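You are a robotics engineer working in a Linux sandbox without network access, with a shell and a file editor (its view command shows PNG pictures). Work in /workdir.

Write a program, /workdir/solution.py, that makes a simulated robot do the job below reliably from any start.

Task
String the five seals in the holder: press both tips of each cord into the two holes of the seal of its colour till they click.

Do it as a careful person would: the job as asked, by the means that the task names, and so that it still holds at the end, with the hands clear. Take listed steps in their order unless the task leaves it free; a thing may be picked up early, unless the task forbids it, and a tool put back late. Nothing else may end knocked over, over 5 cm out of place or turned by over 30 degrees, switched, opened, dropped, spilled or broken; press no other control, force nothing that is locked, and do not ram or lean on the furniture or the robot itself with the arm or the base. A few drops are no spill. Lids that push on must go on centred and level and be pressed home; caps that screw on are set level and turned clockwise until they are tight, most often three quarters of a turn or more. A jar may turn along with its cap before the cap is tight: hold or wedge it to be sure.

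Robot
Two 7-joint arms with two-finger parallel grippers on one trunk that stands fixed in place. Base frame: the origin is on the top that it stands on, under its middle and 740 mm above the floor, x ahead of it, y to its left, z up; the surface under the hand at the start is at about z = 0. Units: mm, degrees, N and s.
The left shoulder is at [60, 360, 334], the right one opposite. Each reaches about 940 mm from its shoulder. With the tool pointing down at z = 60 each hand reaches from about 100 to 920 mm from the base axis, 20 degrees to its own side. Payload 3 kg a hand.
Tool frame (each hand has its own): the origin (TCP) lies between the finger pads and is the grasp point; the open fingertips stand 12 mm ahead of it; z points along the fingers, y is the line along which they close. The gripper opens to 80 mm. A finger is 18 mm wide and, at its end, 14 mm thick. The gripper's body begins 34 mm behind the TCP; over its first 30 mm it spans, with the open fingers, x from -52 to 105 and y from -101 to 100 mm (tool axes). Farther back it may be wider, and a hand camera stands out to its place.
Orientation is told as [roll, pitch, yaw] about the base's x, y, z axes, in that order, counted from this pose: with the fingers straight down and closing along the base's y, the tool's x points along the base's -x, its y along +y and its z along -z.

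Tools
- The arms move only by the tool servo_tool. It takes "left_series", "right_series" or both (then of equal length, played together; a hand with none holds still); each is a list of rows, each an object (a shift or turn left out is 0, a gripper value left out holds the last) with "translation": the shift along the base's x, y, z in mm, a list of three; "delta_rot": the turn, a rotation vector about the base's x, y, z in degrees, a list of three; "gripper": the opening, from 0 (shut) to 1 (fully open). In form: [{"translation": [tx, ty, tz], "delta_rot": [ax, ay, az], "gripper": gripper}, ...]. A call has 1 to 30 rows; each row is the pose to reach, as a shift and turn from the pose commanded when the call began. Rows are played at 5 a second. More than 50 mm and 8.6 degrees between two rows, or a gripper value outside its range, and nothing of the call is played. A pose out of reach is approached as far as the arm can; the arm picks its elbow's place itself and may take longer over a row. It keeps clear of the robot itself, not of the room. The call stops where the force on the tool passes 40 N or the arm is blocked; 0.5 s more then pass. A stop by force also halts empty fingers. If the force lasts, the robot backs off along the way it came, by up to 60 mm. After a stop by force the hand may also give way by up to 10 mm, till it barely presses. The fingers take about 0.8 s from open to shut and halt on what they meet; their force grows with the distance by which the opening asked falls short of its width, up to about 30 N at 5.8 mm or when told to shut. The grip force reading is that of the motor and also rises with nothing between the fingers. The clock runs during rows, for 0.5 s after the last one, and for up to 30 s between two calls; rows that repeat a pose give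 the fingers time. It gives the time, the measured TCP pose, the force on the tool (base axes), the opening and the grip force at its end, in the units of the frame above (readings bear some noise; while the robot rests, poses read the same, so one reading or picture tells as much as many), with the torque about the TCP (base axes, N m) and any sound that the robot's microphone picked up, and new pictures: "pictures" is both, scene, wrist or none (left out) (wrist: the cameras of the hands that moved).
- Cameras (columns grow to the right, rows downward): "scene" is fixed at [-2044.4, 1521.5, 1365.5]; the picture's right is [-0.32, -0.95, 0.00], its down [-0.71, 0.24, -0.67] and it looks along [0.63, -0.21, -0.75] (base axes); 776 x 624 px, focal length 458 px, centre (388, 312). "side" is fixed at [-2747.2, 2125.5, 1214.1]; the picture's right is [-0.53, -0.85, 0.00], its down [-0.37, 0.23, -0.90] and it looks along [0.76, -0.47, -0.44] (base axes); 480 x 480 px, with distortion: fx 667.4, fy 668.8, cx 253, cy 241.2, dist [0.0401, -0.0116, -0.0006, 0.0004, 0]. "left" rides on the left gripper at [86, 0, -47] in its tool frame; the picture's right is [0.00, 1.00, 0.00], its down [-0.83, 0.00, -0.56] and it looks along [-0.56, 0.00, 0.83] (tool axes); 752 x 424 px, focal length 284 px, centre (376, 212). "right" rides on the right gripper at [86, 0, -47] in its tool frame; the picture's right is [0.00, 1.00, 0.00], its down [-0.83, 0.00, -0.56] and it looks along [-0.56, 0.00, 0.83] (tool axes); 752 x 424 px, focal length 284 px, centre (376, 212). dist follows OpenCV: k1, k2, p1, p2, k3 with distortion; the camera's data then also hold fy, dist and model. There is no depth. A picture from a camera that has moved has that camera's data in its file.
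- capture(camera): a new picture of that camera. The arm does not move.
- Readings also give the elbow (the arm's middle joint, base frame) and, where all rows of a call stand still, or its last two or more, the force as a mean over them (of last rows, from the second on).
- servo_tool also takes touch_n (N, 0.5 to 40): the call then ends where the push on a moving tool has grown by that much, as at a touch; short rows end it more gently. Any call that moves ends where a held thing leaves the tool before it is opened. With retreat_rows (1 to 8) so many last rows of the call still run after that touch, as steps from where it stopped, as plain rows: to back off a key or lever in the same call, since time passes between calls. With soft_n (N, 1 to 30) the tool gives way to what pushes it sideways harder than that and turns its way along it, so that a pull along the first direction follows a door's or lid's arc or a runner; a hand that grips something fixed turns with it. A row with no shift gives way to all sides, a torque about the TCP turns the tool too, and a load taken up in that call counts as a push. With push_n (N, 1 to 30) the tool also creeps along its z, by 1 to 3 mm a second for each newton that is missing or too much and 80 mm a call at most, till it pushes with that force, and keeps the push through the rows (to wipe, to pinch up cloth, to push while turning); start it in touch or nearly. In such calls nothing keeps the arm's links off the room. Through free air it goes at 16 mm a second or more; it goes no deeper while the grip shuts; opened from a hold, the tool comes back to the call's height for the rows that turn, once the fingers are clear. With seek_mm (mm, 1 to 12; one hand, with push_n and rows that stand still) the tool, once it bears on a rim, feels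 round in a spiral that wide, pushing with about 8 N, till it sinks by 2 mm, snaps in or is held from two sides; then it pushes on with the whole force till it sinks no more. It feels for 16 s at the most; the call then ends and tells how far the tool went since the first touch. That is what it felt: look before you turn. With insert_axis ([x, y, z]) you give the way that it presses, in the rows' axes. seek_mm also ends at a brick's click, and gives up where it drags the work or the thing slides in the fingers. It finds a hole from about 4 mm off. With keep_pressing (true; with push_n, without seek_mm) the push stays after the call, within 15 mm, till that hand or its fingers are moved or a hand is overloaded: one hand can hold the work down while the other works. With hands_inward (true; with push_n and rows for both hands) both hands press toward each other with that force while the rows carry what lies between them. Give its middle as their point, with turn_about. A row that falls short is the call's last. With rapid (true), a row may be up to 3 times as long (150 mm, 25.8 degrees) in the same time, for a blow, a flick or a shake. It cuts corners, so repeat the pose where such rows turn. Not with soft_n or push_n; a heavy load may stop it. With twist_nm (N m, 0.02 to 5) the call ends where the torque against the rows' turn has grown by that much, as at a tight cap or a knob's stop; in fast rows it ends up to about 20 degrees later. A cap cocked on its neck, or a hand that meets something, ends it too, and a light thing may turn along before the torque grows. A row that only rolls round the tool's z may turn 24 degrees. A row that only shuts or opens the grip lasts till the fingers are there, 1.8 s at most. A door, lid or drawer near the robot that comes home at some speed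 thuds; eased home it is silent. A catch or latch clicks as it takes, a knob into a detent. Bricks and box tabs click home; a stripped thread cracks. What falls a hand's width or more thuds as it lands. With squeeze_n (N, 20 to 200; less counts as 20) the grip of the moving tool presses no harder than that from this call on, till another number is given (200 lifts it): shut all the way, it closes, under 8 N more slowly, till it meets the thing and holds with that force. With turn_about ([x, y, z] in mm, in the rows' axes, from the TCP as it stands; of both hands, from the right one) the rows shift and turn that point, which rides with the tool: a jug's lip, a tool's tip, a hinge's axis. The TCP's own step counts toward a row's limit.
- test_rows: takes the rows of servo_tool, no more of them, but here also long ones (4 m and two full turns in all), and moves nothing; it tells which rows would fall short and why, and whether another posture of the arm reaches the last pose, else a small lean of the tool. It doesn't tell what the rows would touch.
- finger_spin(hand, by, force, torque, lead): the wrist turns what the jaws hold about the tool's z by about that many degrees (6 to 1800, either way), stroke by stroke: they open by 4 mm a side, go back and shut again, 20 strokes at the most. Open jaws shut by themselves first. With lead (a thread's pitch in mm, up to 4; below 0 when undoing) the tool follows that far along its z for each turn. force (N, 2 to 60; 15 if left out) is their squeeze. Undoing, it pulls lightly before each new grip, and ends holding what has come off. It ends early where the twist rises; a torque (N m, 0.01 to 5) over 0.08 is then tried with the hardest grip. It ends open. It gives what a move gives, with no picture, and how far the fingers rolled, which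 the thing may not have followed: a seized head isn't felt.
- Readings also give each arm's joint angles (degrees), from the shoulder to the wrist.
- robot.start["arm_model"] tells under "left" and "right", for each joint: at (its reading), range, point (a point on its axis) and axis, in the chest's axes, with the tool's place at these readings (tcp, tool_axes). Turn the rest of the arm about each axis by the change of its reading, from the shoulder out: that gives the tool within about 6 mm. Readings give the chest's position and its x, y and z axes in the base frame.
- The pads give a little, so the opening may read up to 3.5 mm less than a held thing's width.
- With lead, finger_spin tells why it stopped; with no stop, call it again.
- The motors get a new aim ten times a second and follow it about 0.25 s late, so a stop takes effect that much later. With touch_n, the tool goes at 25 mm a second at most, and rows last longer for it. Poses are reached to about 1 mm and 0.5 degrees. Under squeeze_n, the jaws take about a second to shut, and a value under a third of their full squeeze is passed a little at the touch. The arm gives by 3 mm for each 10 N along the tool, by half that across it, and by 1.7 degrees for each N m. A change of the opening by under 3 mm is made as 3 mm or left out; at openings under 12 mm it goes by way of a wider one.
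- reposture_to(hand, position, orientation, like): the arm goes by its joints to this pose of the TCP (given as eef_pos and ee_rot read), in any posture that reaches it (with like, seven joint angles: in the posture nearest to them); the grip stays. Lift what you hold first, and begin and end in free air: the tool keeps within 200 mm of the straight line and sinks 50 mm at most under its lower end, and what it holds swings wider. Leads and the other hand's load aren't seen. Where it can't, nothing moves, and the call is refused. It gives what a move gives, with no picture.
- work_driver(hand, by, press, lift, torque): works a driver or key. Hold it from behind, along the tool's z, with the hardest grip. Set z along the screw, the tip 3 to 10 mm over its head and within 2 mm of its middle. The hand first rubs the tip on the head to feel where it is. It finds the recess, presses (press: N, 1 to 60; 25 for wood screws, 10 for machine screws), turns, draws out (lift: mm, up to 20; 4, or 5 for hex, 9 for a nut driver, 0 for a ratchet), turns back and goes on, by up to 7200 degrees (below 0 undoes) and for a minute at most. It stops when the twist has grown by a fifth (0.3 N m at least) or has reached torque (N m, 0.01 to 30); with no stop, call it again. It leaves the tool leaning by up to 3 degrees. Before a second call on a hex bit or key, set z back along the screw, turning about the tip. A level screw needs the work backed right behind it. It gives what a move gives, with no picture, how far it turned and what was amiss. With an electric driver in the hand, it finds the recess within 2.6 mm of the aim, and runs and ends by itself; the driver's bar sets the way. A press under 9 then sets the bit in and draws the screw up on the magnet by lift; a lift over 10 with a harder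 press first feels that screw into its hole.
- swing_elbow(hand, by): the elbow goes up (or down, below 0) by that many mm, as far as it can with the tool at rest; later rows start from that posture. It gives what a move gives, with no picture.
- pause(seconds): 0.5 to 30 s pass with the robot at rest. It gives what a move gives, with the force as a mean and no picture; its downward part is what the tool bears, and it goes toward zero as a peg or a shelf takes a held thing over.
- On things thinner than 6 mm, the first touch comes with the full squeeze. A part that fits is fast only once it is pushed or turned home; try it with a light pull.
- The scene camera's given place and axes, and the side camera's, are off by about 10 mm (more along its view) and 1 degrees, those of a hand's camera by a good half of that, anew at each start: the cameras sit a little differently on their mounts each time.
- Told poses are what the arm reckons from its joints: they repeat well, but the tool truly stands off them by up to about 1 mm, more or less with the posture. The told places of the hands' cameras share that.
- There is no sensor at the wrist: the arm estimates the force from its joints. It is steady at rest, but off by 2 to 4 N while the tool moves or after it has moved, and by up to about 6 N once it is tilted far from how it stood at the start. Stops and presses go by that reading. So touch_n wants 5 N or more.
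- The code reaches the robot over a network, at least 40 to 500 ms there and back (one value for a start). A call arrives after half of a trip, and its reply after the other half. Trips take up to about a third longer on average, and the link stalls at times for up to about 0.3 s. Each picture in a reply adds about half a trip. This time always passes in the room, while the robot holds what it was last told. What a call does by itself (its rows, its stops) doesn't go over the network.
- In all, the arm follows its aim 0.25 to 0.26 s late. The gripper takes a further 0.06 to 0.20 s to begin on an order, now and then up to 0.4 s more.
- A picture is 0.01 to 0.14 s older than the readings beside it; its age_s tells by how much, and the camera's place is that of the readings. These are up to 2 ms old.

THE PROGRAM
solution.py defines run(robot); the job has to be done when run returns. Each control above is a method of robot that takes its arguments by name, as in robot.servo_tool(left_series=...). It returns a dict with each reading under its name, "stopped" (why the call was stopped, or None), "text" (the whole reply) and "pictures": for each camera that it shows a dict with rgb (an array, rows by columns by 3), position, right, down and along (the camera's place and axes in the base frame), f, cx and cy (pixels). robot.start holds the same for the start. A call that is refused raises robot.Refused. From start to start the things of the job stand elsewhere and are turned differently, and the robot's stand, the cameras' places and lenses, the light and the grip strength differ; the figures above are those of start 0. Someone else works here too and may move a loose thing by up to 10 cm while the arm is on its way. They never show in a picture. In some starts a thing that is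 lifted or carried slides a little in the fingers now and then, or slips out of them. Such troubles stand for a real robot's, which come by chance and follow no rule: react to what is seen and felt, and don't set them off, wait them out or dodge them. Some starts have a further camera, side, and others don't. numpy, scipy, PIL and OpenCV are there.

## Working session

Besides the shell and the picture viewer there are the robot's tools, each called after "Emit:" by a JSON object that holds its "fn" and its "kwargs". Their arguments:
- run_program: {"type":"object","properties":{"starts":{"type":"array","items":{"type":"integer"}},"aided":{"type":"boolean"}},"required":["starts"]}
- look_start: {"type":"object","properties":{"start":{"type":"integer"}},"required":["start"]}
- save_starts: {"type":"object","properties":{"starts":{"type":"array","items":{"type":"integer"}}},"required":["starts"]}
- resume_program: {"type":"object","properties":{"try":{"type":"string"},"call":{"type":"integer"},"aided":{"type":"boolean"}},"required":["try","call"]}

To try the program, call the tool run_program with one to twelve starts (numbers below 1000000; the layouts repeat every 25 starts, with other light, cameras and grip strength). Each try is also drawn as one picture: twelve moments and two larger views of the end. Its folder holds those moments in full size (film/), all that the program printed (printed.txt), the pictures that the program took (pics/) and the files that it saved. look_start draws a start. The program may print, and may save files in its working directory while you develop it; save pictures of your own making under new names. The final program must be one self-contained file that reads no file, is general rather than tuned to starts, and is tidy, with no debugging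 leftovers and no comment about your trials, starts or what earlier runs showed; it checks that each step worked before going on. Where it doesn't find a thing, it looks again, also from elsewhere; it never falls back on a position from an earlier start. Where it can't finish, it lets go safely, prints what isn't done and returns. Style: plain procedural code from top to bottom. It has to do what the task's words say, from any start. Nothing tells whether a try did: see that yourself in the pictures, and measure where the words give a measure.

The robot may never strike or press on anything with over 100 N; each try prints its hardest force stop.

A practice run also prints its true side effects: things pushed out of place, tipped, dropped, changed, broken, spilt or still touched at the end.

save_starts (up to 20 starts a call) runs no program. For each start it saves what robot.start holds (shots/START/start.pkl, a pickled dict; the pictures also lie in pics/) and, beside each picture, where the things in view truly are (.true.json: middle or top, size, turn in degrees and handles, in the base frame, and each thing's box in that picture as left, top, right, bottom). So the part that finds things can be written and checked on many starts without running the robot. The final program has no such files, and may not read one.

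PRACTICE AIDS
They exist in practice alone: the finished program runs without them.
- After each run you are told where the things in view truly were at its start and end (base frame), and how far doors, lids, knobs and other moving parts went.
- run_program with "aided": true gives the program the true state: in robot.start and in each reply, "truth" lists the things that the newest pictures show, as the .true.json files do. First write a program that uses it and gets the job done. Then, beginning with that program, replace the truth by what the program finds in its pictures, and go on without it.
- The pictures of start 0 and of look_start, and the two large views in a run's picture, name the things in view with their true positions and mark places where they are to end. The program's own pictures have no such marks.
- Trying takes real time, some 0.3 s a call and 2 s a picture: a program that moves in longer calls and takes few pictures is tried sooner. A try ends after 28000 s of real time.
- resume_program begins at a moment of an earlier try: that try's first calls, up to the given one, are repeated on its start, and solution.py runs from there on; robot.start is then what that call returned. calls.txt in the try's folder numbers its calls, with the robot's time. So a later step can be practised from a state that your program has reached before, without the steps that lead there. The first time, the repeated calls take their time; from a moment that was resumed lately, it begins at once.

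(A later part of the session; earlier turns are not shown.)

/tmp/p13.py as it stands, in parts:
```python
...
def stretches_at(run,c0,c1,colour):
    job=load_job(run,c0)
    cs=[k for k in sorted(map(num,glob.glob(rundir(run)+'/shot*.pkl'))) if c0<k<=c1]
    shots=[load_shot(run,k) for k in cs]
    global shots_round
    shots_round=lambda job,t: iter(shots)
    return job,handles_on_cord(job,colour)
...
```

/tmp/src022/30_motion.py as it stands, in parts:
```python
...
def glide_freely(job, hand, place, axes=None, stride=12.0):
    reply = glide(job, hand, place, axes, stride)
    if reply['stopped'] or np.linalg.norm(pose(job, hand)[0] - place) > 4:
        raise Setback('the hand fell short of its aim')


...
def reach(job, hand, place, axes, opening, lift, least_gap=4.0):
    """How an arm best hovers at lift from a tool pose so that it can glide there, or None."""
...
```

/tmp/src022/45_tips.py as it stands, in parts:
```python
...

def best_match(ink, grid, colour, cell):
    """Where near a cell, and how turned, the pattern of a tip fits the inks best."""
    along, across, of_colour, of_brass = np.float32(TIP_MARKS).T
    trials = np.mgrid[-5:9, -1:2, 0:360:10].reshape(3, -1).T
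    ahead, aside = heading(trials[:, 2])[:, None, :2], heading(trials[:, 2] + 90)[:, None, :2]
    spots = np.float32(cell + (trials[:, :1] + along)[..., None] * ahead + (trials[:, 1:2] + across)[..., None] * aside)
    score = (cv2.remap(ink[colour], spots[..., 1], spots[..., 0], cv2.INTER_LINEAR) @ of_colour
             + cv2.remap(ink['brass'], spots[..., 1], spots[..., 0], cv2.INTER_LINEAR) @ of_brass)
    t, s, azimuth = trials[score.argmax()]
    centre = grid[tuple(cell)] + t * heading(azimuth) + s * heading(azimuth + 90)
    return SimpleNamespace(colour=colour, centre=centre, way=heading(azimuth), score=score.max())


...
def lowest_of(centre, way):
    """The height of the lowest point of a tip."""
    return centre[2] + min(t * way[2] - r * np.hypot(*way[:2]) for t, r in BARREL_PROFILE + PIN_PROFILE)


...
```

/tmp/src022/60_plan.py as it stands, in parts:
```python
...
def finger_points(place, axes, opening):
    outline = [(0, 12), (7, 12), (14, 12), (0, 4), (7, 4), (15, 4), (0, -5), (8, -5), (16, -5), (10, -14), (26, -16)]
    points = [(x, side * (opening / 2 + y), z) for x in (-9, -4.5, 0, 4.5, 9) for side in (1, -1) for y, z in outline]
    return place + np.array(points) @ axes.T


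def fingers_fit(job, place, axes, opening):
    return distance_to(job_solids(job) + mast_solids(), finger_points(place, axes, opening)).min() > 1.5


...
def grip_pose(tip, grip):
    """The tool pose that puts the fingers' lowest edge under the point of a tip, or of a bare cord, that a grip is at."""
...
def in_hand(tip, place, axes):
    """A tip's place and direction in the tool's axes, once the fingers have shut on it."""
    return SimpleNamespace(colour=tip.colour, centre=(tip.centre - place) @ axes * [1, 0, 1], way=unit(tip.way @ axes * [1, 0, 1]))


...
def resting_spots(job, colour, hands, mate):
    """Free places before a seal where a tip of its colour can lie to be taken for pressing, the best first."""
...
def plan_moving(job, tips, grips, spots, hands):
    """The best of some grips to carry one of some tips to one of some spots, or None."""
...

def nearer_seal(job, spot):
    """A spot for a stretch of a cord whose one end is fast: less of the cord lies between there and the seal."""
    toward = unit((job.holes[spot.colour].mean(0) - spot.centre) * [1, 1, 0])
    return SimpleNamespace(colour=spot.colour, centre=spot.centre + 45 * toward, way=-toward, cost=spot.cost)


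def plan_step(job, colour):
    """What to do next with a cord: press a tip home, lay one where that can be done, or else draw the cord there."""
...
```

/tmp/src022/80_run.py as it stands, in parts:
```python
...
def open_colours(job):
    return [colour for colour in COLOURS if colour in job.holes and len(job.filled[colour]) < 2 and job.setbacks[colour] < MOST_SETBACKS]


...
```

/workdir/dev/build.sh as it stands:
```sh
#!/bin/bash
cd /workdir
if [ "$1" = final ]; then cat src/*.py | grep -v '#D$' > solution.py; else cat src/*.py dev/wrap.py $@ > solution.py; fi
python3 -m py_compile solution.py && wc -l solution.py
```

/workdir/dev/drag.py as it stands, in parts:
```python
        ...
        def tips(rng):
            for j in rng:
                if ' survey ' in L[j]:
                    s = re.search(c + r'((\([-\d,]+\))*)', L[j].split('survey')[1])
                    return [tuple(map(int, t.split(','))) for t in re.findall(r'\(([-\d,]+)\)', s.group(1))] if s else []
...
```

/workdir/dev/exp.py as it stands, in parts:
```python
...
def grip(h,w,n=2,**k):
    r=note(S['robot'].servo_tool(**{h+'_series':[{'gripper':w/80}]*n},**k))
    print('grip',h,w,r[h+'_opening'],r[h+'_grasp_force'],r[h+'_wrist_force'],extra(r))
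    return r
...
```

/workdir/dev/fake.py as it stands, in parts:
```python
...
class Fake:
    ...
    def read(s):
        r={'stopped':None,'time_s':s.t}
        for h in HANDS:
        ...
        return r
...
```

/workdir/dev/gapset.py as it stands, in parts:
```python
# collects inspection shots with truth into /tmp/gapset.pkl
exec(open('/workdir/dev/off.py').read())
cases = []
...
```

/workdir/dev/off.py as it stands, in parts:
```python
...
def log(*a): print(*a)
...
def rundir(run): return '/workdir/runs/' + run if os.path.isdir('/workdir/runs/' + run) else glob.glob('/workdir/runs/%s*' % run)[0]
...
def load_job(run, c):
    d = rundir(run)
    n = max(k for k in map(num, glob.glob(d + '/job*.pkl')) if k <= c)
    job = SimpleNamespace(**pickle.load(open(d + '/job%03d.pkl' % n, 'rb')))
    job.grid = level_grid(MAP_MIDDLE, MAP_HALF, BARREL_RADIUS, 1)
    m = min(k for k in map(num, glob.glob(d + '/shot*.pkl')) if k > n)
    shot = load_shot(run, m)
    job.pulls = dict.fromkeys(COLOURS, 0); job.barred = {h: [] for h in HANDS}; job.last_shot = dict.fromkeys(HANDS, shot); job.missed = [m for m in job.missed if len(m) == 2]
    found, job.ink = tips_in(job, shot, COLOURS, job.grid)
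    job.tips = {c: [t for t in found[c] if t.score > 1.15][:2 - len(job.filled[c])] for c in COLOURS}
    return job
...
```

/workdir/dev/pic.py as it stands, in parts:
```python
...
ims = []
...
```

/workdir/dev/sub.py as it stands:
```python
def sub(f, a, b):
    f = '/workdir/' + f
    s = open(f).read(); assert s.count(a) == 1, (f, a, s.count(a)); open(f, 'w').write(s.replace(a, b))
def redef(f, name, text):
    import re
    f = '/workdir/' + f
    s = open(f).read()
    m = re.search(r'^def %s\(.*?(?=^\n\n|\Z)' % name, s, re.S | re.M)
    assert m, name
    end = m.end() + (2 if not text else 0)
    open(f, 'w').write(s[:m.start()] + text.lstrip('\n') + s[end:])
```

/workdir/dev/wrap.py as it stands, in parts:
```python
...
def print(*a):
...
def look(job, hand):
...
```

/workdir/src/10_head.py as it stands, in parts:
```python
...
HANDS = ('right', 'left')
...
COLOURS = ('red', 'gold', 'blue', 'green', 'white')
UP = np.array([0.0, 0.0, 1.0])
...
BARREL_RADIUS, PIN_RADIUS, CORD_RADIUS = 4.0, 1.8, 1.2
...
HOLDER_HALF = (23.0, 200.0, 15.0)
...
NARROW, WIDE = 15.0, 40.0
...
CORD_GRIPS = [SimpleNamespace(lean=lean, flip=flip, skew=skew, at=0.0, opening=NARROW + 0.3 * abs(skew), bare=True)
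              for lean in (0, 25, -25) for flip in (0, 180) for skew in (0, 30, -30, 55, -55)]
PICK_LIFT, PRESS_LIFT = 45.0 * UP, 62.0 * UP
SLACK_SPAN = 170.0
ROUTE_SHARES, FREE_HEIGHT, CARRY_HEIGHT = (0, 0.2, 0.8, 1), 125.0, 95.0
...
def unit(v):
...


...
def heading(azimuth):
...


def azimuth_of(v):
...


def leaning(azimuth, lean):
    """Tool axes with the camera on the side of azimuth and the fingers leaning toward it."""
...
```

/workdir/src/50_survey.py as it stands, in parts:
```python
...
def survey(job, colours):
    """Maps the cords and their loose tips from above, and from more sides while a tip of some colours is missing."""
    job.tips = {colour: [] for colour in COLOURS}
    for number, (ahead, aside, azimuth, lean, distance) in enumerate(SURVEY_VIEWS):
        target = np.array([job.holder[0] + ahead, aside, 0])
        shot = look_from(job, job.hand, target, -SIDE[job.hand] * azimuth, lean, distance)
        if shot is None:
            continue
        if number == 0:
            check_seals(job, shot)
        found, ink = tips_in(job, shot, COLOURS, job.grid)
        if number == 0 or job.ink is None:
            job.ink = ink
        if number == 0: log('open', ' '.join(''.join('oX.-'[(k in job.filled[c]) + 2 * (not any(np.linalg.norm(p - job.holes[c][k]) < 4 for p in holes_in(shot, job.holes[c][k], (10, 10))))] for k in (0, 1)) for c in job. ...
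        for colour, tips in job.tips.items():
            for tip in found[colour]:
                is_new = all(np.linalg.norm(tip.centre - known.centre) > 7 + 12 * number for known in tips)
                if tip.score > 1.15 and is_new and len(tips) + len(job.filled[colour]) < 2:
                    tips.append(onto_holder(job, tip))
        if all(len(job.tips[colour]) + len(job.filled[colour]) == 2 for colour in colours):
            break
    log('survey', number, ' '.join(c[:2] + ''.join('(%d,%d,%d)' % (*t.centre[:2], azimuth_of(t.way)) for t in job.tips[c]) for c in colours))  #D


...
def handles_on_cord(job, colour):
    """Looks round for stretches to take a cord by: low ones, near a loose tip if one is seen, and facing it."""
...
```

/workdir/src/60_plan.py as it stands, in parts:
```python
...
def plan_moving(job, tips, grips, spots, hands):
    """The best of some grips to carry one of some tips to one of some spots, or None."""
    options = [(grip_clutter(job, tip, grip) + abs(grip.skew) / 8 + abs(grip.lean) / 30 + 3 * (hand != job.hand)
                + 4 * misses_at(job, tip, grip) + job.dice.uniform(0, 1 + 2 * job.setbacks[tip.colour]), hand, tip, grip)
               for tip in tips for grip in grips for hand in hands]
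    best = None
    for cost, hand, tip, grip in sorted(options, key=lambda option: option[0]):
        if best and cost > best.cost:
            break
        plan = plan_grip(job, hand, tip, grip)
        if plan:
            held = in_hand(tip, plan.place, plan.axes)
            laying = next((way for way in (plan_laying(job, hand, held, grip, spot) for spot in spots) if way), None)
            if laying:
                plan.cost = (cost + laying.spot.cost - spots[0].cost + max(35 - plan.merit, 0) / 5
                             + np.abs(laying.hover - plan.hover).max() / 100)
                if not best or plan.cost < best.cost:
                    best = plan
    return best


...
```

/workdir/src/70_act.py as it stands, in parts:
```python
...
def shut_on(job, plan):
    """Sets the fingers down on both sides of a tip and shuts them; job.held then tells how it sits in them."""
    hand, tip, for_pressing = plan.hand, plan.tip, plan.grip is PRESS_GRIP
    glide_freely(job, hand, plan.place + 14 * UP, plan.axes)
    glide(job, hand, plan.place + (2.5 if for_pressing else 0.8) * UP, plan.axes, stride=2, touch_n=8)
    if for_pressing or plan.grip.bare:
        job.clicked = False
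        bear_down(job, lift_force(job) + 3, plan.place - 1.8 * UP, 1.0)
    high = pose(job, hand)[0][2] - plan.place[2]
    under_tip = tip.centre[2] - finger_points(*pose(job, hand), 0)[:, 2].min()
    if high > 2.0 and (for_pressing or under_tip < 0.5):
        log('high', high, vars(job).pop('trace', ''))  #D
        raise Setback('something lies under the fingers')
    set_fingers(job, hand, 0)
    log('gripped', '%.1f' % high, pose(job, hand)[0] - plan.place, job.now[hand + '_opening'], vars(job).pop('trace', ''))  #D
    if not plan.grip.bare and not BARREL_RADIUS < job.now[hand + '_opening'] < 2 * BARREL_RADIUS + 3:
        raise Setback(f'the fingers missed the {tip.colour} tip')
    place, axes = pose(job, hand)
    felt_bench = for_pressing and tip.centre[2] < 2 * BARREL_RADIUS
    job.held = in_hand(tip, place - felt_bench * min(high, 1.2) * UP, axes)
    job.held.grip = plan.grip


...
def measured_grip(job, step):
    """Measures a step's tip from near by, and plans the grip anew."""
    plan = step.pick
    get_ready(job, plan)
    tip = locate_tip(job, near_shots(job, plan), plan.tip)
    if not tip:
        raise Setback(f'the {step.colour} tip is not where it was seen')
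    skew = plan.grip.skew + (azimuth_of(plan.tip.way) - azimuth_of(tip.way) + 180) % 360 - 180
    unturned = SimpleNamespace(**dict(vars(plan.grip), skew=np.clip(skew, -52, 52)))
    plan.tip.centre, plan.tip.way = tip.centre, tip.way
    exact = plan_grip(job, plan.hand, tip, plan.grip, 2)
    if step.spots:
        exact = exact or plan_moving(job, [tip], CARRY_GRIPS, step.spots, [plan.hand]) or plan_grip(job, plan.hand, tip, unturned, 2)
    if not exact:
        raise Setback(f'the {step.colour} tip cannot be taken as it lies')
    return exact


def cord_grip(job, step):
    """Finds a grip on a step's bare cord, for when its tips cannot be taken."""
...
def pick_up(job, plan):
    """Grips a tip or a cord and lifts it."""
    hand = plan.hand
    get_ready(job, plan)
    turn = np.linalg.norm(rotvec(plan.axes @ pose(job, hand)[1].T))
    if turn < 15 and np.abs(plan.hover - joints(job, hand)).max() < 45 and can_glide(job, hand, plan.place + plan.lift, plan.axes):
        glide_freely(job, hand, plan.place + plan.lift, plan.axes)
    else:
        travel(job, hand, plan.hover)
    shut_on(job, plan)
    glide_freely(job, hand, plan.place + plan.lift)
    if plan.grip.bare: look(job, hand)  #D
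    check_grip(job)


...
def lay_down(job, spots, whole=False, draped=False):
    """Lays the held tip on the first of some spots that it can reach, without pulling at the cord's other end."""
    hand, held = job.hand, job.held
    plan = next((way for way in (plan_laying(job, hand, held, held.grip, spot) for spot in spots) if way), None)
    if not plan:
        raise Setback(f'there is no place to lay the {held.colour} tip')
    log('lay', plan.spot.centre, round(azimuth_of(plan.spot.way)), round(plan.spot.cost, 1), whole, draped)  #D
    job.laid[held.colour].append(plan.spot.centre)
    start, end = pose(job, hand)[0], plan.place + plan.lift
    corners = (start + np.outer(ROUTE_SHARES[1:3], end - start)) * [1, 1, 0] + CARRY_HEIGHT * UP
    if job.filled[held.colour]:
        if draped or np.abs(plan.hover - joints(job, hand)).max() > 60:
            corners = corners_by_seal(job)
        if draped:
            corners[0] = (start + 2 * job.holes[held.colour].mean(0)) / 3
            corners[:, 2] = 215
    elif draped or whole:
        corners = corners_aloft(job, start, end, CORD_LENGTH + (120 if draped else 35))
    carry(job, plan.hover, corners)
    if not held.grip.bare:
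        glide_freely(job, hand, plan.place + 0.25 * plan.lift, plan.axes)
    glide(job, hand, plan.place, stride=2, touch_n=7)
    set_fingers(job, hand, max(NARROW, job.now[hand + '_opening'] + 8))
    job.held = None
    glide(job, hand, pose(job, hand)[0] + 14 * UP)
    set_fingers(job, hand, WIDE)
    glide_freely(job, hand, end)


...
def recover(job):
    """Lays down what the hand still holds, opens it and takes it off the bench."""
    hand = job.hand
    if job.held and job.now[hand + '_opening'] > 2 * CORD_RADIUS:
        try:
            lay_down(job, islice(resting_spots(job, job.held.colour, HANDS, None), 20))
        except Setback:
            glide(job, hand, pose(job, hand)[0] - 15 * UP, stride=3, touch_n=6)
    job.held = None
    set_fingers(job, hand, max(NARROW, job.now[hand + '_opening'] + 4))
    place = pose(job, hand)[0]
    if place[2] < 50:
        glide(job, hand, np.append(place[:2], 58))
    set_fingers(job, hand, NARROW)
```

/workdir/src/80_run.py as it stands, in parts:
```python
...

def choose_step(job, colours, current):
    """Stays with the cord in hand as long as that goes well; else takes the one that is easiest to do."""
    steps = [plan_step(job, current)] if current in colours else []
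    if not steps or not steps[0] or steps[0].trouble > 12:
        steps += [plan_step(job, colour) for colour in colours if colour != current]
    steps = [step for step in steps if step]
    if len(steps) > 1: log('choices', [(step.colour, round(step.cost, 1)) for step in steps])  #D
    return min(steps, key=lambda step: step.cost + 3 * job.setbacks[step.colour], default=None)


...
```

View /tmp/v.png

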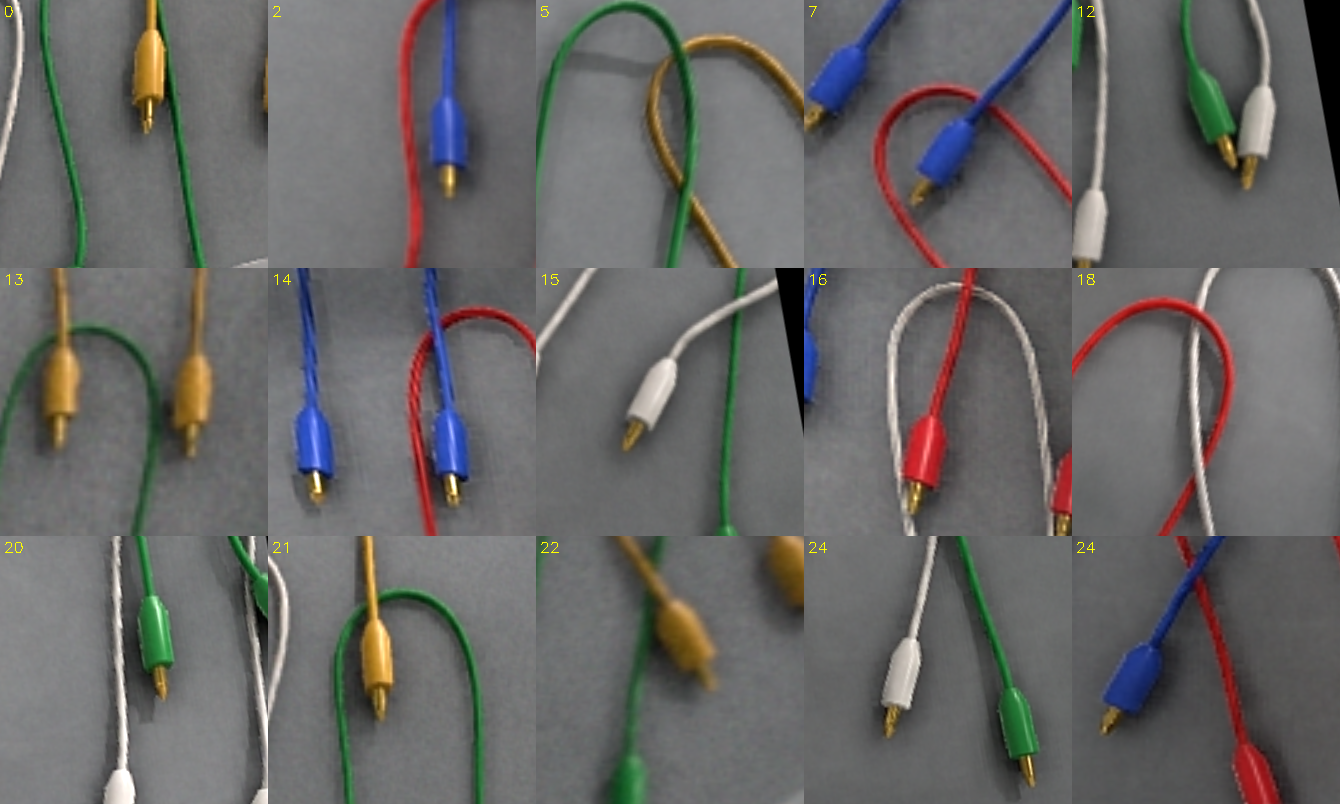

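```bash
cd /workdir && rm -rf /tmp/src026 && cp -r src /tmp/src026 && cat > /tmp/e1.py <<'EOF'
exec(open('/workdir/dev/sub.py').read())
sub('src/45_tips.py','''def best_match(''','''def breaks_in(ink):
    """Where a line on a map of ink is broken for a short way, as by a cord that lies across it."""
    soft = cv2.GaussianBlur(ink, (0, 0), 0.7)
    lines = [np.min([np.roll(soft, np.int32(np.round(t * heading(azimuth)[:2])), (0, 1)) for t in (-10, -7, 7, 10)], 0)
             for azimuth in range(0, 180, 10)]
    return np.maximum(np.max(lines, 0) - soft, 0)


def best_match(''')
sub('src/50_survey.py','''            job.ink = ink
''','''            job.ink, job.breaks = ink, {colour: breaks_in(ink[colour]) for colour in COLOURS}
''')
sub('src/10_head.py','SLACK_SPAN = 170.0','SLACK_SPAN, LOOP_REACH = 170.0, 100.0')
redef('src/60_plan.py','plan_grip','''
def under_loop(job, colour, place):
    return np.linalg.norm((place - job.holes[colour].mean(0))[:2]) < LOOP_REACH


def ways_off(job, colour, place):
    """The ways between a grip and where the hand hovers, the better one first.

    Fingers that came down on the loop of another seal would trap it, so there they come in low from the front."""
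    strung = [other for other in job.holes if other != colour and job.filled[other]]
    out = next(out for out in range(0, 300, 10) if not any(under_loop(job, other, place - out * job.back) for other in strung))
    before_holder = (job.holder - place) @ job.back > HOLDER_HALF[0]
    return [PICK_LIFT - out * job.back, PICK_LIFT] if out and before_holder else [PICK_LIFT]


def plan_grip(job, hand, tip, grip, least_gap=4.0):
    place, axes = grip_pose(tip, grip)
    if not fingers_fit(job, place, axes, grip.opening):
        return None
    for rank, lift in enumerate(ways_off(job, tip.colour, place)):
        plan = reach(job, hand, place, axes, grip.opening, lift, least_gap)
        if plan:
            plan.tip, plan.grip, plan.merit = tip, grip, plan.merit - 40 * rank
            return plan
    return None
''')
redef('src/60_plan.py','plan_laying','''
def plan_laying(job, hand, held, grip, spots):
    """How to lay a held tip on the first of some spots that allows it, or else askew on one, or None.

    The tip comes in pin first, so that the cord trails behind it."""
    for askew, spot in [*product([0], spots), *product((45, -45, 90, -90, 140, -140), spots[::7])]:
        axes = leaning(azimuth_of(spot.way) + grip.flip + askew, grip.lean)
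        place = spot.centre - axes @ held.centre
        lowest = min(finger_points(place, axes, NARROW)[:, 2].min() - 0.6, lowest_of(spot.centre, axes @ held.way))
        for behind in (35, 0):
            plan = reach(job, hand, place - lowest * UP, axes, NARROW, PICK_LIFT - behind * spot.way)
            if plan:
                plan.spot, plan.cost = spot, spot.cost - spots[0].cost + 20 * bool(askew) + abs(askew) / 20
                return plan
    return None
''')
sub('src/60_plan.py','''            held = in_hand(tip, plan.place, plan.axes)
            laying = next((way for way in (plan_laying(job, hand, held, grip, spot) for spot in spots) if way), None)
            if laying:
                plan.cost = (cost + laying.spot.cost - spots[0].cost + max(35 - plan.merit, 0) / 5
                             + np.abs(laying.hover - plan.hover).max() / 100)
''','''            laying = plan_laying(job, hand, in_hand(tip, plan.place, plan.axes), grip, spots)
            if laying:
                plan.cost = cost + laying.cost + max(35 - plan.merit, 0) / 5 + np.abs(laying.hover - plan.hover).max() / 100
''')
sub('src/70_act.py','''    plan = next((way for way in (plan_laying(job, hand, held, held.grip, spot) for spot in spots) if way), None)
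''','''    plan = plan_laying(job, hand, held, held.grip, spots)
''')
sub('src/70_act.py','round(plan.spot.cost, 1), whole','round(plan.cost, 1), whole')
sub('src/70_act.py','lay_down(job, islice(resting_spots(job, job.held.colour, HANDS, None), 20))','lay_down(job, list(islice(resting_spots(job, job.held.colour, HANDS, None), 20)))')
sub('src/70_act.py','''    glide_freely(job, hand, plan.place + 14 * UP, plan.axes)
''','''    if plan.lift[:2].any():
        log('sideways', plan.lift)  #D
        glide_freely(job, hand, plan.place + plan.lift * [1, 1, 0] + 14 * UP, plan.axes)
    glide_freely(job, hand, plan.place + 14 * UP, plan.axes)
''')
sub('src/70_act.py','''    if plan.grip.bare: look(job, hand)  #D''','''    if plan.grip.bare or plan.lift[:2].any(): look(job, hand)  #D''')
redef('src/80_run.py','choose_step','''
def hindrance(job, colour):
    """How much speaks for leaving a cord till later: a loose cord lies on it, or its loop would hang over other tips."""
    others = [other for other in open_colours(job) if other != colour]
    covered = any((job.ink[other] * job.breaks[colour] - job.ink[colour] * job.breaks[other]).sum() > 0.25 for other in others)
    beneath = sum(under_loop(job, colour, tip.centre) for other in others for tip in job.tips[other])
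    return 30 * covered + 8 * min(beneath, 2) * (not job.filled[colour])


def choose_step(job, colours, current):
    """Stays with the cord in hand as long as that goes well; else takes the one that is easiest and safest to do."""
    steps = [plan_step(job, current)] if current in colours else []
    if not steps or not steps[0] or max(steps[0].trouble, hindrance(job, current)) > 12:
        steps += [plan_step(job, colour) for colour in colours if colour != current]
    steps = [step for step in steps if step]
    if len(steps) > 1: log('choices', [(step.colour, round(step.cost, 1), hindrance(job, step.colour)) for step in steps])  #D
    return min(steps, key=lambda step: step.cost + hindrance(job, step.colour) + 3 * job.setbacks[step.colour], default=None)
''')
sub('dev/off.py','''    job.tips = {c''','''    job.breaks = {c: breaks_in(job.ink[c]) for c in COLOURS}
    job.tips = {c''')
EOF
python3 /tmp/e1.py && grep -h choices runs/023_*/log.txt | awk 'NR%4==0' | cut -c1-150 | head -14
cat > /tmp/p18.py <<'EOF'
exec(open('/workdir/dev/off.py').read())
from multiprocessing import Pool
def one(d):
    d=os.path.basename(d); L=open(rundir(d)+'/log.txt').read().split('\n'); out=[]
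    for l in L:
        if ' STEP ' in l:
            w=l.split(); c=int(w[1][1:]); col=w[3]
            job=load_job(d,c)
            others=[o for o in open_colours(job) if o!=col]
            cov=[(o,float((job.ink[o]*job.breaks[col]-job.ink[col]*job.breaks[o]).sum())) for o in others]
            cov=''.join('<%s%.1f@%d'%(o[:2],v,c) for o,v in cov if v>0.25)
            n=sum(under_loop(job,col,t.centre) for o in others for t in job.tips[o])
            out.append(col[:2]+w[4][0]+cov+'*'*n)
    return d+' '+' '.join(out)
with Pool(2) as p: print('\n'.join(p.map(one,sorted(glob.glob('/workdir/runs/02[36]_*')))))
EOF
time python3 /tmp/p18.py
```

```text
 786 c589 choices [('red', 7.4), ('gold', 3.3), ('green', 9.0)]
 679 c446 choices [('red', 5.8), ('blue', 4.8), ('green', 4.2)]
 559 c409 choices [('blue', 7.7), ('green', 2.7), ('white', 4.0)]
 596 c411 choices [('blue', 9.6), ('green', 2.4), ('white', 7.7)]
 315 c191 choices [('red', -23.1), ('gold', 6.2), ('blue', 6.9), ('green', 2.8), ('white', 3.4)]
 515 c289 choices [('red', -7.0), ('gold', 5.8), ('blue', 7.3), ('green', 2.8), ('white', 3.6)]
1492 c896 choices [('red', -5.9), ('blue', 5.4)]
 762 c562 choices [('blue', 6.4), ('white', 3.5)]
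 660 c533 choices [('gold', 6.3), ('blue', 4.3)]
 861 c603 choices [('gold', 8.4), ('blue', 5.5)]
 991 c617 choices [('red', 0), ('green', 12.2), ('white', 6.5)]
 309 c229 choices [('red', 10.9), ('gold', 4.2), ('blue', 4.8), ('green', 4.5)]
 285 c199 choices [('red', 13.9), ('gold', 14.3), ('blue', 7.2), ('green', 6.1)]
 252 c197 choices [('red', 18.8), ('gold', 4.6), ('blue', 3.9), ('green', 4.3)]
023_start150 grm** grm<go2.0@61** grm<re1.3@89<go4.9@89** grm<re1.3@113<go2.4@113** grm** grp<go1.9@170** blm** blm** blp** blm** blp<gr1.4@345<wh1.8@345** whm* whm* whp* whm* whp* gom* gom* gom* gop* gop* rem rem rem rep rem rep grm grp
023_start153 whm* whm* whm* whp* whp* gom** gom** gom<gr3.5@288* gop** gom** gop** grm** grm** grp** grp** rem rem rep rem rep blm blm blp blp
023_start154 gom* gop* gop<gr1.4@106* gom<gr1.7@139* gop* rem rem rep rem rep grm* grm<wh1.0@435* grp* grm<wh0.5@509* grp* whm whm whp whp blm blm blp blp
023_start157 gom* gom* gop* gom* gop<gr1.0@164* rem<bl1.7@223** rem** rem* rep** rep** grm** grm<wh0.5@437** grp** grp<wh0.3@513** whm whm whm whp whm whp blm blm blm blp blm blp
023_start158 rem rem rep<go1.4@88 rep rep rep rep rep grm** grm<wh0.5@315** grp** grm** grp** gom* gom* gom* gom* gop* gom* gop* whm whm whp whp rep blm* blp* blp* rep rep rep
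023_start159 gom*** gom*** gop*** gop*** rem* rem* rep* rem<wh0.3@294* rep* grm* grm* grp* grm* grp* whm whm whp whp blm blm blp blp
023_start161 whm whm whp whp grm* grm<go0.4@239* grp<go1.7@264* grp* rem rem rep rep blm blm blp blp gom gom gom gop gop
023_start163 rem** rem** rem** rep** rep** grm<go0.7@224* grm* grp* grm* grp* whm** whm** whp** whm** whp** blm blm<go2.0@634 blp blp gom gom gom gom gop gom gop
023_start164 rem<bl1.4@36** rem** rem<go1.2@96<wh1.7@96** rem<go3.4@115<wh2.5@115** rem* gom** gom** gom** gom** gop** gop** blm* blm* blm* blm* blp* blp* whm whm whp whp rep<gr11.1@793* rem<gr2.5@840* grm grm grp grm grp rem rep
023_start167 whm* whm* whp* whm* whp<re0.3@169* gom gom<gr3.8@257 gop gop blm blm blp blm blp grm** grm** grp** grp** rem rem rep rem rep
023_start169 whm* whm* whp* whp* grm** grm<go0.6@229** grp<go0.8@254** grm<go0.6@302** grp** blm* blm* blp* blp* rem** rem** rep** rep** gom gom gop gop
023_start173 whm whm whp whp blm blm blp blp grm** grm** grp** grp** rem rem rem rep rem rep gom gom gom gom gop gop
026_start174 grm<wh1.7@33** grm<go1.7@60** grm<go2.4@89<wh14.2@89** grp<wh1.2@113** grp** blm<re1.7@249** blm** blm** blp** blm** blp** gom<re1.9@491 gom gom gom<wh22.4@575 gop<wh0.6@603 gop<wh1.8@672 rem rem rem rem rem rep rem rep whm whm whm whm whm whp whp whp whp whp whp
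026_start179 gom* gom<gr3.5@57* gom* gop* gom* gop* rem rem rem rem rem rep rep grm* grm* grm* grp* grp* grm* whm<gr2.0@772 whm whp whp blm blm blp blm blp grm grp
026_start182 gom* gom* gop* gom* gop<gr1.7@182* rem<bl3.2@249** rem** rem** rep** rep** grm<wh1.2@472* grm* grm* grp* grp* blm** blm<wh8.7@714** blp** blp** whm whp whm whp
026_start183 rem rem rem rep rep grm<go3.1@236* grm* grp* grm* grp* gom* gom* gom<wh2.8@500 gop gop** whm whp whp blm blm blp blm blp
026_start188 rem** rem** rem** rep** rem** rep<go1.1@208** grm<go1.2@260* grm* grp* grm* grp* gom* gom* gom* gop* gop* whm** whm** whp** whm** whp** blm blm blm blp blp whp whp whp whp whp whp whp whp whp whp whp whm
026_start189 rem<bl2.2@35** rem** rep** rem<wh1.3@159** rep<wh0.3@183** grm grm grp grp gom* gom* gop* gop* blm** whm whm whm whp whm whp blm blm blm blp blp
026_start197 blm** blm** blp<go0.4@89** blp<wh0.7@156** whm whm whp whm whp grm grm grm<go1.3@483 grp<re0.5@511<go3.1@511 grp rem rem rep rep gom gom gom gom gom gop gom gom gop gom gom gom gop gom gop gop
026_start198 whm whm whp<re0.8@87<go0.6@87 whp blm blm blp blm* blp* grm<go0.7@419** grm<go1.7@446** grm<go0.9@474** grp<go1.4@500** grp<go0.9@571** gom gom gom gom gop<re1.5@737 gop rem rem rem rem rep rep rep rep rep rep rep rep rep rep
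real	1m5.458s
user	1m41.839s
sys	0m14.664s
```

```bash
cd /workdir && cat /tmp/p13.py | head -40; cat dev/sum.py dev/fin.py
```

```text
exec(open('/workdir/dev/off.py').read())
from collections import Counter
def stretches_at(run,c0,c1,colour):
    job=load_job(run,c0)
    cs=[k for k in sorted(map(num,glob.glob(rundir(run)+'/shot*.pkl'))) if c0<k<=c1]
    shots=[load_shot(run,k) for k in cs]
    global shots_round
    shots_round=lambda job,t: iter(shots)
    return job,handles_on_cord(job,colour)
if __name__=='__main__':
  for run,c0,c1,colour in (('026_start198',1059,1076,'red'),('026_start197',1276,1293,'gold')):
    job,S=stretches_at(run,c0,c1,colour)
    print([(t.centre,round(azimuth_of(t.way))) for t in job.tips[colour]], job.things['chart'][0][0])
    B=arm_balls(15)
    for s in S:
        why=Counter()
        for g in CORD_GRIPS:
            place,axes=grip_pose(s,g)
            if not fingers_fit(job,place,axes,g.opening): why['fingers']+=1; continue
            b=B[B[:,0]==6][:-4]; gap=distance_to(surroundings(job,'right'),place+b[:,1:4]@axes.T)-b[:,4]
            if gap.min()<4: why['hand%d'%(gap.min()//4*4)]+=1; continue
            why['ok' if any(plan_grip(job,h,s,g) for h in HANDS) else 'arm']+=1
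        print(s.centre,s.way,round(s.cost,1),dict(why))
import sys, glob, re
for f in sorted(glob.glob('/workdir/runs/%s*/log.txt' % sys.argv[1])):
    L = open(f).read().split('\n'); out = []
    for l in L:
        m = re.match(r' *\d+ c(\d+) (.*)', l)
        if not m: continue
        c, t = m.groups()
        if t.startswith('PRINT Trying'): out.append(c + ':' + t[20:].replace('the ', '')[:26])
        elif t.startswith('STOPPED'): out.append(c + ':STOP ' + t[8:11] + ' ' + ' '.join(re.findall(r'\d+ N', t)[:1] or [t[20:70]]))
        elif re.match(r'NOWAY|SHORT|HEARD (pop|thud)|back |view failed|other views', t): out.append(c + ':' + t[:11])
        elif re.match(r'STEP \w+ pull', t): out.append(c + ':pull')
        elif t.startswith('PRINT') and 'All five' not in t: out.append(c + ':' + t[6:80])
    print(f.split('/')[-2][4:], 'steps', sum('STEP' in l for l in L), 'neck', sum('tailed' in l for l in L), '|', '; '.join(out))
import pickle,glob,re,sys
import numpy as np
# last truth of each hole over the final shots of a run
for d in sorted(glob.glob('/workdir/runs/%s*' % sys.argv[1])):
    fs=sorted(glob.glob(d+'/shot*.pkl'),key=lambda f:int(re.findall(r'shot(\d+)',f)[0]))
    seal={}; last={}
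    for f in fs[-30:]:
        s=pickle.load(open(f,'rb'))
        for t in s['truth']:
            if t['name'].endswith(' seal'): seal[t['name'].split()[0]]=t['centre']
        for t in s['truth']:
            c=t['name'].split()[0]
            if t['name'].endswith('cord tip') and c in seal and abs(t['centre'][0]-seal[c][0])<5 and abs(t['centre'][1]-seal[c][1])<15:
                last[c,t['centre'][1]>seal[c][1]]=t['centre'][2]
    snaps=open(d+'/log.txt').read().count('HEARD snap')
    print(d[-8:],len(last),'max z %.1f'%max(last.values()),'snaps',snaps)
```

```bash
cd /workdir && cat > /tmp/p19.py <<'EOF'
__name__='x'
exec(open('/tmp/p13.py').read())
import time
log=lambda *a:0
for run,c0,c1,colour in (('026_start198',1059,1076,'red'),('026_start197',1276,1293,'gold')):
    job,S=stretches_at(run,c0,c1,colour)
    t=time.time(); step=plan_step(job,colour)
    print(run,job.holder,job.filled[colour],[(t.centre,round(azimuth_of(t.way))) for t in job.tips[colour]],step.pick and (step.pick.grip,step.trouble),round(time.time()-t))
    try:
        p=cord_grip(job,step); print(p.hand,p.tip.centre,p.grip,p.cost,p.lift)
    except Setback as e: print(e,len(S))
    print(round(time.time()-t))
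EOF
python3 /tmp/p19.py; dev/build.sh
```

```text
026_start198 [271.   80.1   0. ] [0] [(array([241.4, 166.5,   4. ]), 110)] None 2
the red cord cannot be taken as it lies 4
5
026_start197 [270.9  29.4   0. ] [0] [(array([300.5, 173. ,   4. ]), 100)] None 2
the gold cord cannot be taken as it lies 7
3
1948 solution.py
```

```bash
cd /workdir && python3 /tmp/p13.py 2>&1 | grep -v "^fit\|^stretches" | cut -c1-220; python3 dev/pic.py 026_start198 3 0.6 - 1062 1066 1069 1072 1076 1059
```

```text
[(array([241.4, 166.5,   4. ]), 110)] [436.3  55.9  84.8]
[247.9 195.5  40. ] [-0.  -1.  -0.1] 7.6 {'ok': 4, 'fingers': 22, 'hand-4': 4}
[247.9 156.5  43. ] [-0.2 -1.  -0.1] 6.1 {'fingers': 28, 'hand0': 2}
[249.4 168.5  43. ] [-0.  -1.   0.1] 6.4 {'fingers': 30}
[246.4 141.5  13. ] [ 0.1  0.4 -0.9] 2.1 {'fingers': 30}
[(array([300.5, 173. ,   4. ]), 100)] [410.8  38.3  84.8]
[311.5 139.    2.5] [-0.2  1.   0. ] 2.8 {'fingers': 30}
[313.  131.5   2.5] [ 0.   0.9 -0.4] 3.6 {'fingers': 30}
[311.5 122.5   7. ] [ 0.2  0.9 -0.4] 4.7 {'fingers': 30}
[310. 115.  10.] [ 0.2  0.9 -0.4] 5.5 {'fingers': 30}
[308.5 146.5   2.5] [-0.4  0.9  0. ] 2.0 {'fingers': 30}
[308.5 107.5  13. ] [ 0.3  0.9 -0.4] 6.4 {'fingers': 30}
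[307. 103.  19.] [ 0.4  0.8 -0.5] 7.3 {'fingers': 30}
```

View /tmp/v.png

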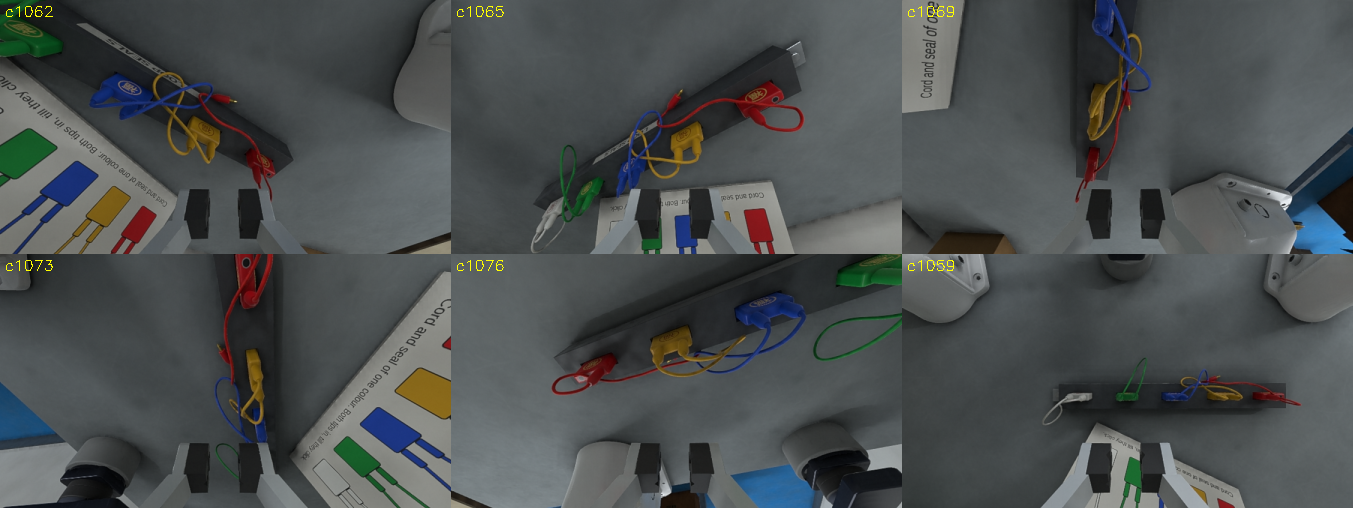

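```bash
cd /workdir && cat > /tmp/p20.py <<'EOF'
__name__='x'
exec(open('/tmp/p13.py').read())
log=lambda *a:0
job,S=stretches_at('026_start198',1059,1076,'red')
step=plan_step(job,'red')
sp=[nearer_seal(job,s) for s in step.spots]
print([s.centre for s in sp[:3]])
s=S[0]
for g in CORD_GRIPS:
    for h in HANDS:
        p=plan_grip(job,h,s,g)
        if p:
            held=in_hand(s,p.place,p.axes); l=plan_laying(job,h,held,g,sp)
            print(h,g.lean,g.flip,g.skew,p.lift,round(p.merit),held.centre,held.way,l and l.cost)
print(plan_moving(job,S,CORD_GRIPS,sp,HANDS))
S2=handles_on_cord(job,'red'); print([s.centre for s in S2])
EOF
python3 /tmp/p20.py | cut -c1-200 | head -20
```

```text
[array([176.6, 226.7,   4. ]), array([149.8, 210.9,   4. ]), array([163.7, 226.2,   4. ])]
right 0 0 0 [ 0.  0. 45.] 41 [0.  0.  3.6] [ 1.  -0.   0.1] None
left 0 0 0 [ 0.  0. 45.] 15 [0.  0.  3.6] [ 1.  -0.   0.1] None
right 0 0 30 [ 0.  0. 45.] 39 [0.  0.  3.6] [1.  0.  0.2] None
left 0 0 30 [ 0.  0. 45.] 13 [0.  0.  3.6] [1.  0.  0.2] None
right 0 180 0 [ 0.  0. 45.] 41 [0.  0.  3.6] [-1.  -0.   0.1] None
left 0 180 0 [ 0.  0. 45.] 15 [0.  0.  3.6] [-1.  -0.   0.1] None
right 0 180 30 [ 0.  0. 45.] 37 [0.  0.  3.6] [-1.  -0.   0.2] None
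left 0 180 30 [ 0.  0. 45.] 11 [0.  0.  3.6] [-1.  -0.   0.2] None
None
[array([247.9, 195.5,  40. ]), array([247.9, 156.5,  43. ]), array([249.4, 168.5,  43. ]), array([246.4, 141.5,  13. ])]
```

```bash
cd /workdir && cat > /tmp/e2.py <<'EOF'
exec(open('/workdir/dev/sub.py').read())
redef('src/60_plan.py','nearer_seal','''
def nearer_seal(job, spot):
    """A spot for a stretch of a cord whose one end is fast: less of the cord lies between there and the seal."""
    toward = unit((job.holes[spot.colour].mean(0) - spot.centre) * [1, 1, 0])
    return SimpleNamespace(colour=spot.colour, centre=spot.centre + 40 * toward + 30 * UP, way=-toward, cost=spot.cost)
''')
sub('src/60_plan.py','''        for behind in (35, 0):
            plan = reach(job, hand, place - lowest * UP, axes,''','''        place[2] += spot.centre[2] - BARREL_RADIUS - lowest
        for behind in (35, 0):
            plan = reach(job, hand, place, axes,''')
EOF
python3 /tmp/e2.py; python3 /tmp/p19.py; dev/build.sh
```

```text
026_start198 [271.   80.1   0. ] [0] [(array([241.4, 166.5,   4. ]), 110)] None 2
right [247.9 195.5  40. ] namespace(lean=0, flip=180, skew=0, at=0.0, opening=15.0, bare=True) 32.08554065467078 [ 0.  0. 45.]
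5
026_start197 [270.9  29.4   0. ] [0] [(array([300.5, 173. ,   4. ]), 100)] None 2
the gold cord cannot be taken as it lies 7
3
1949 solution.py
```

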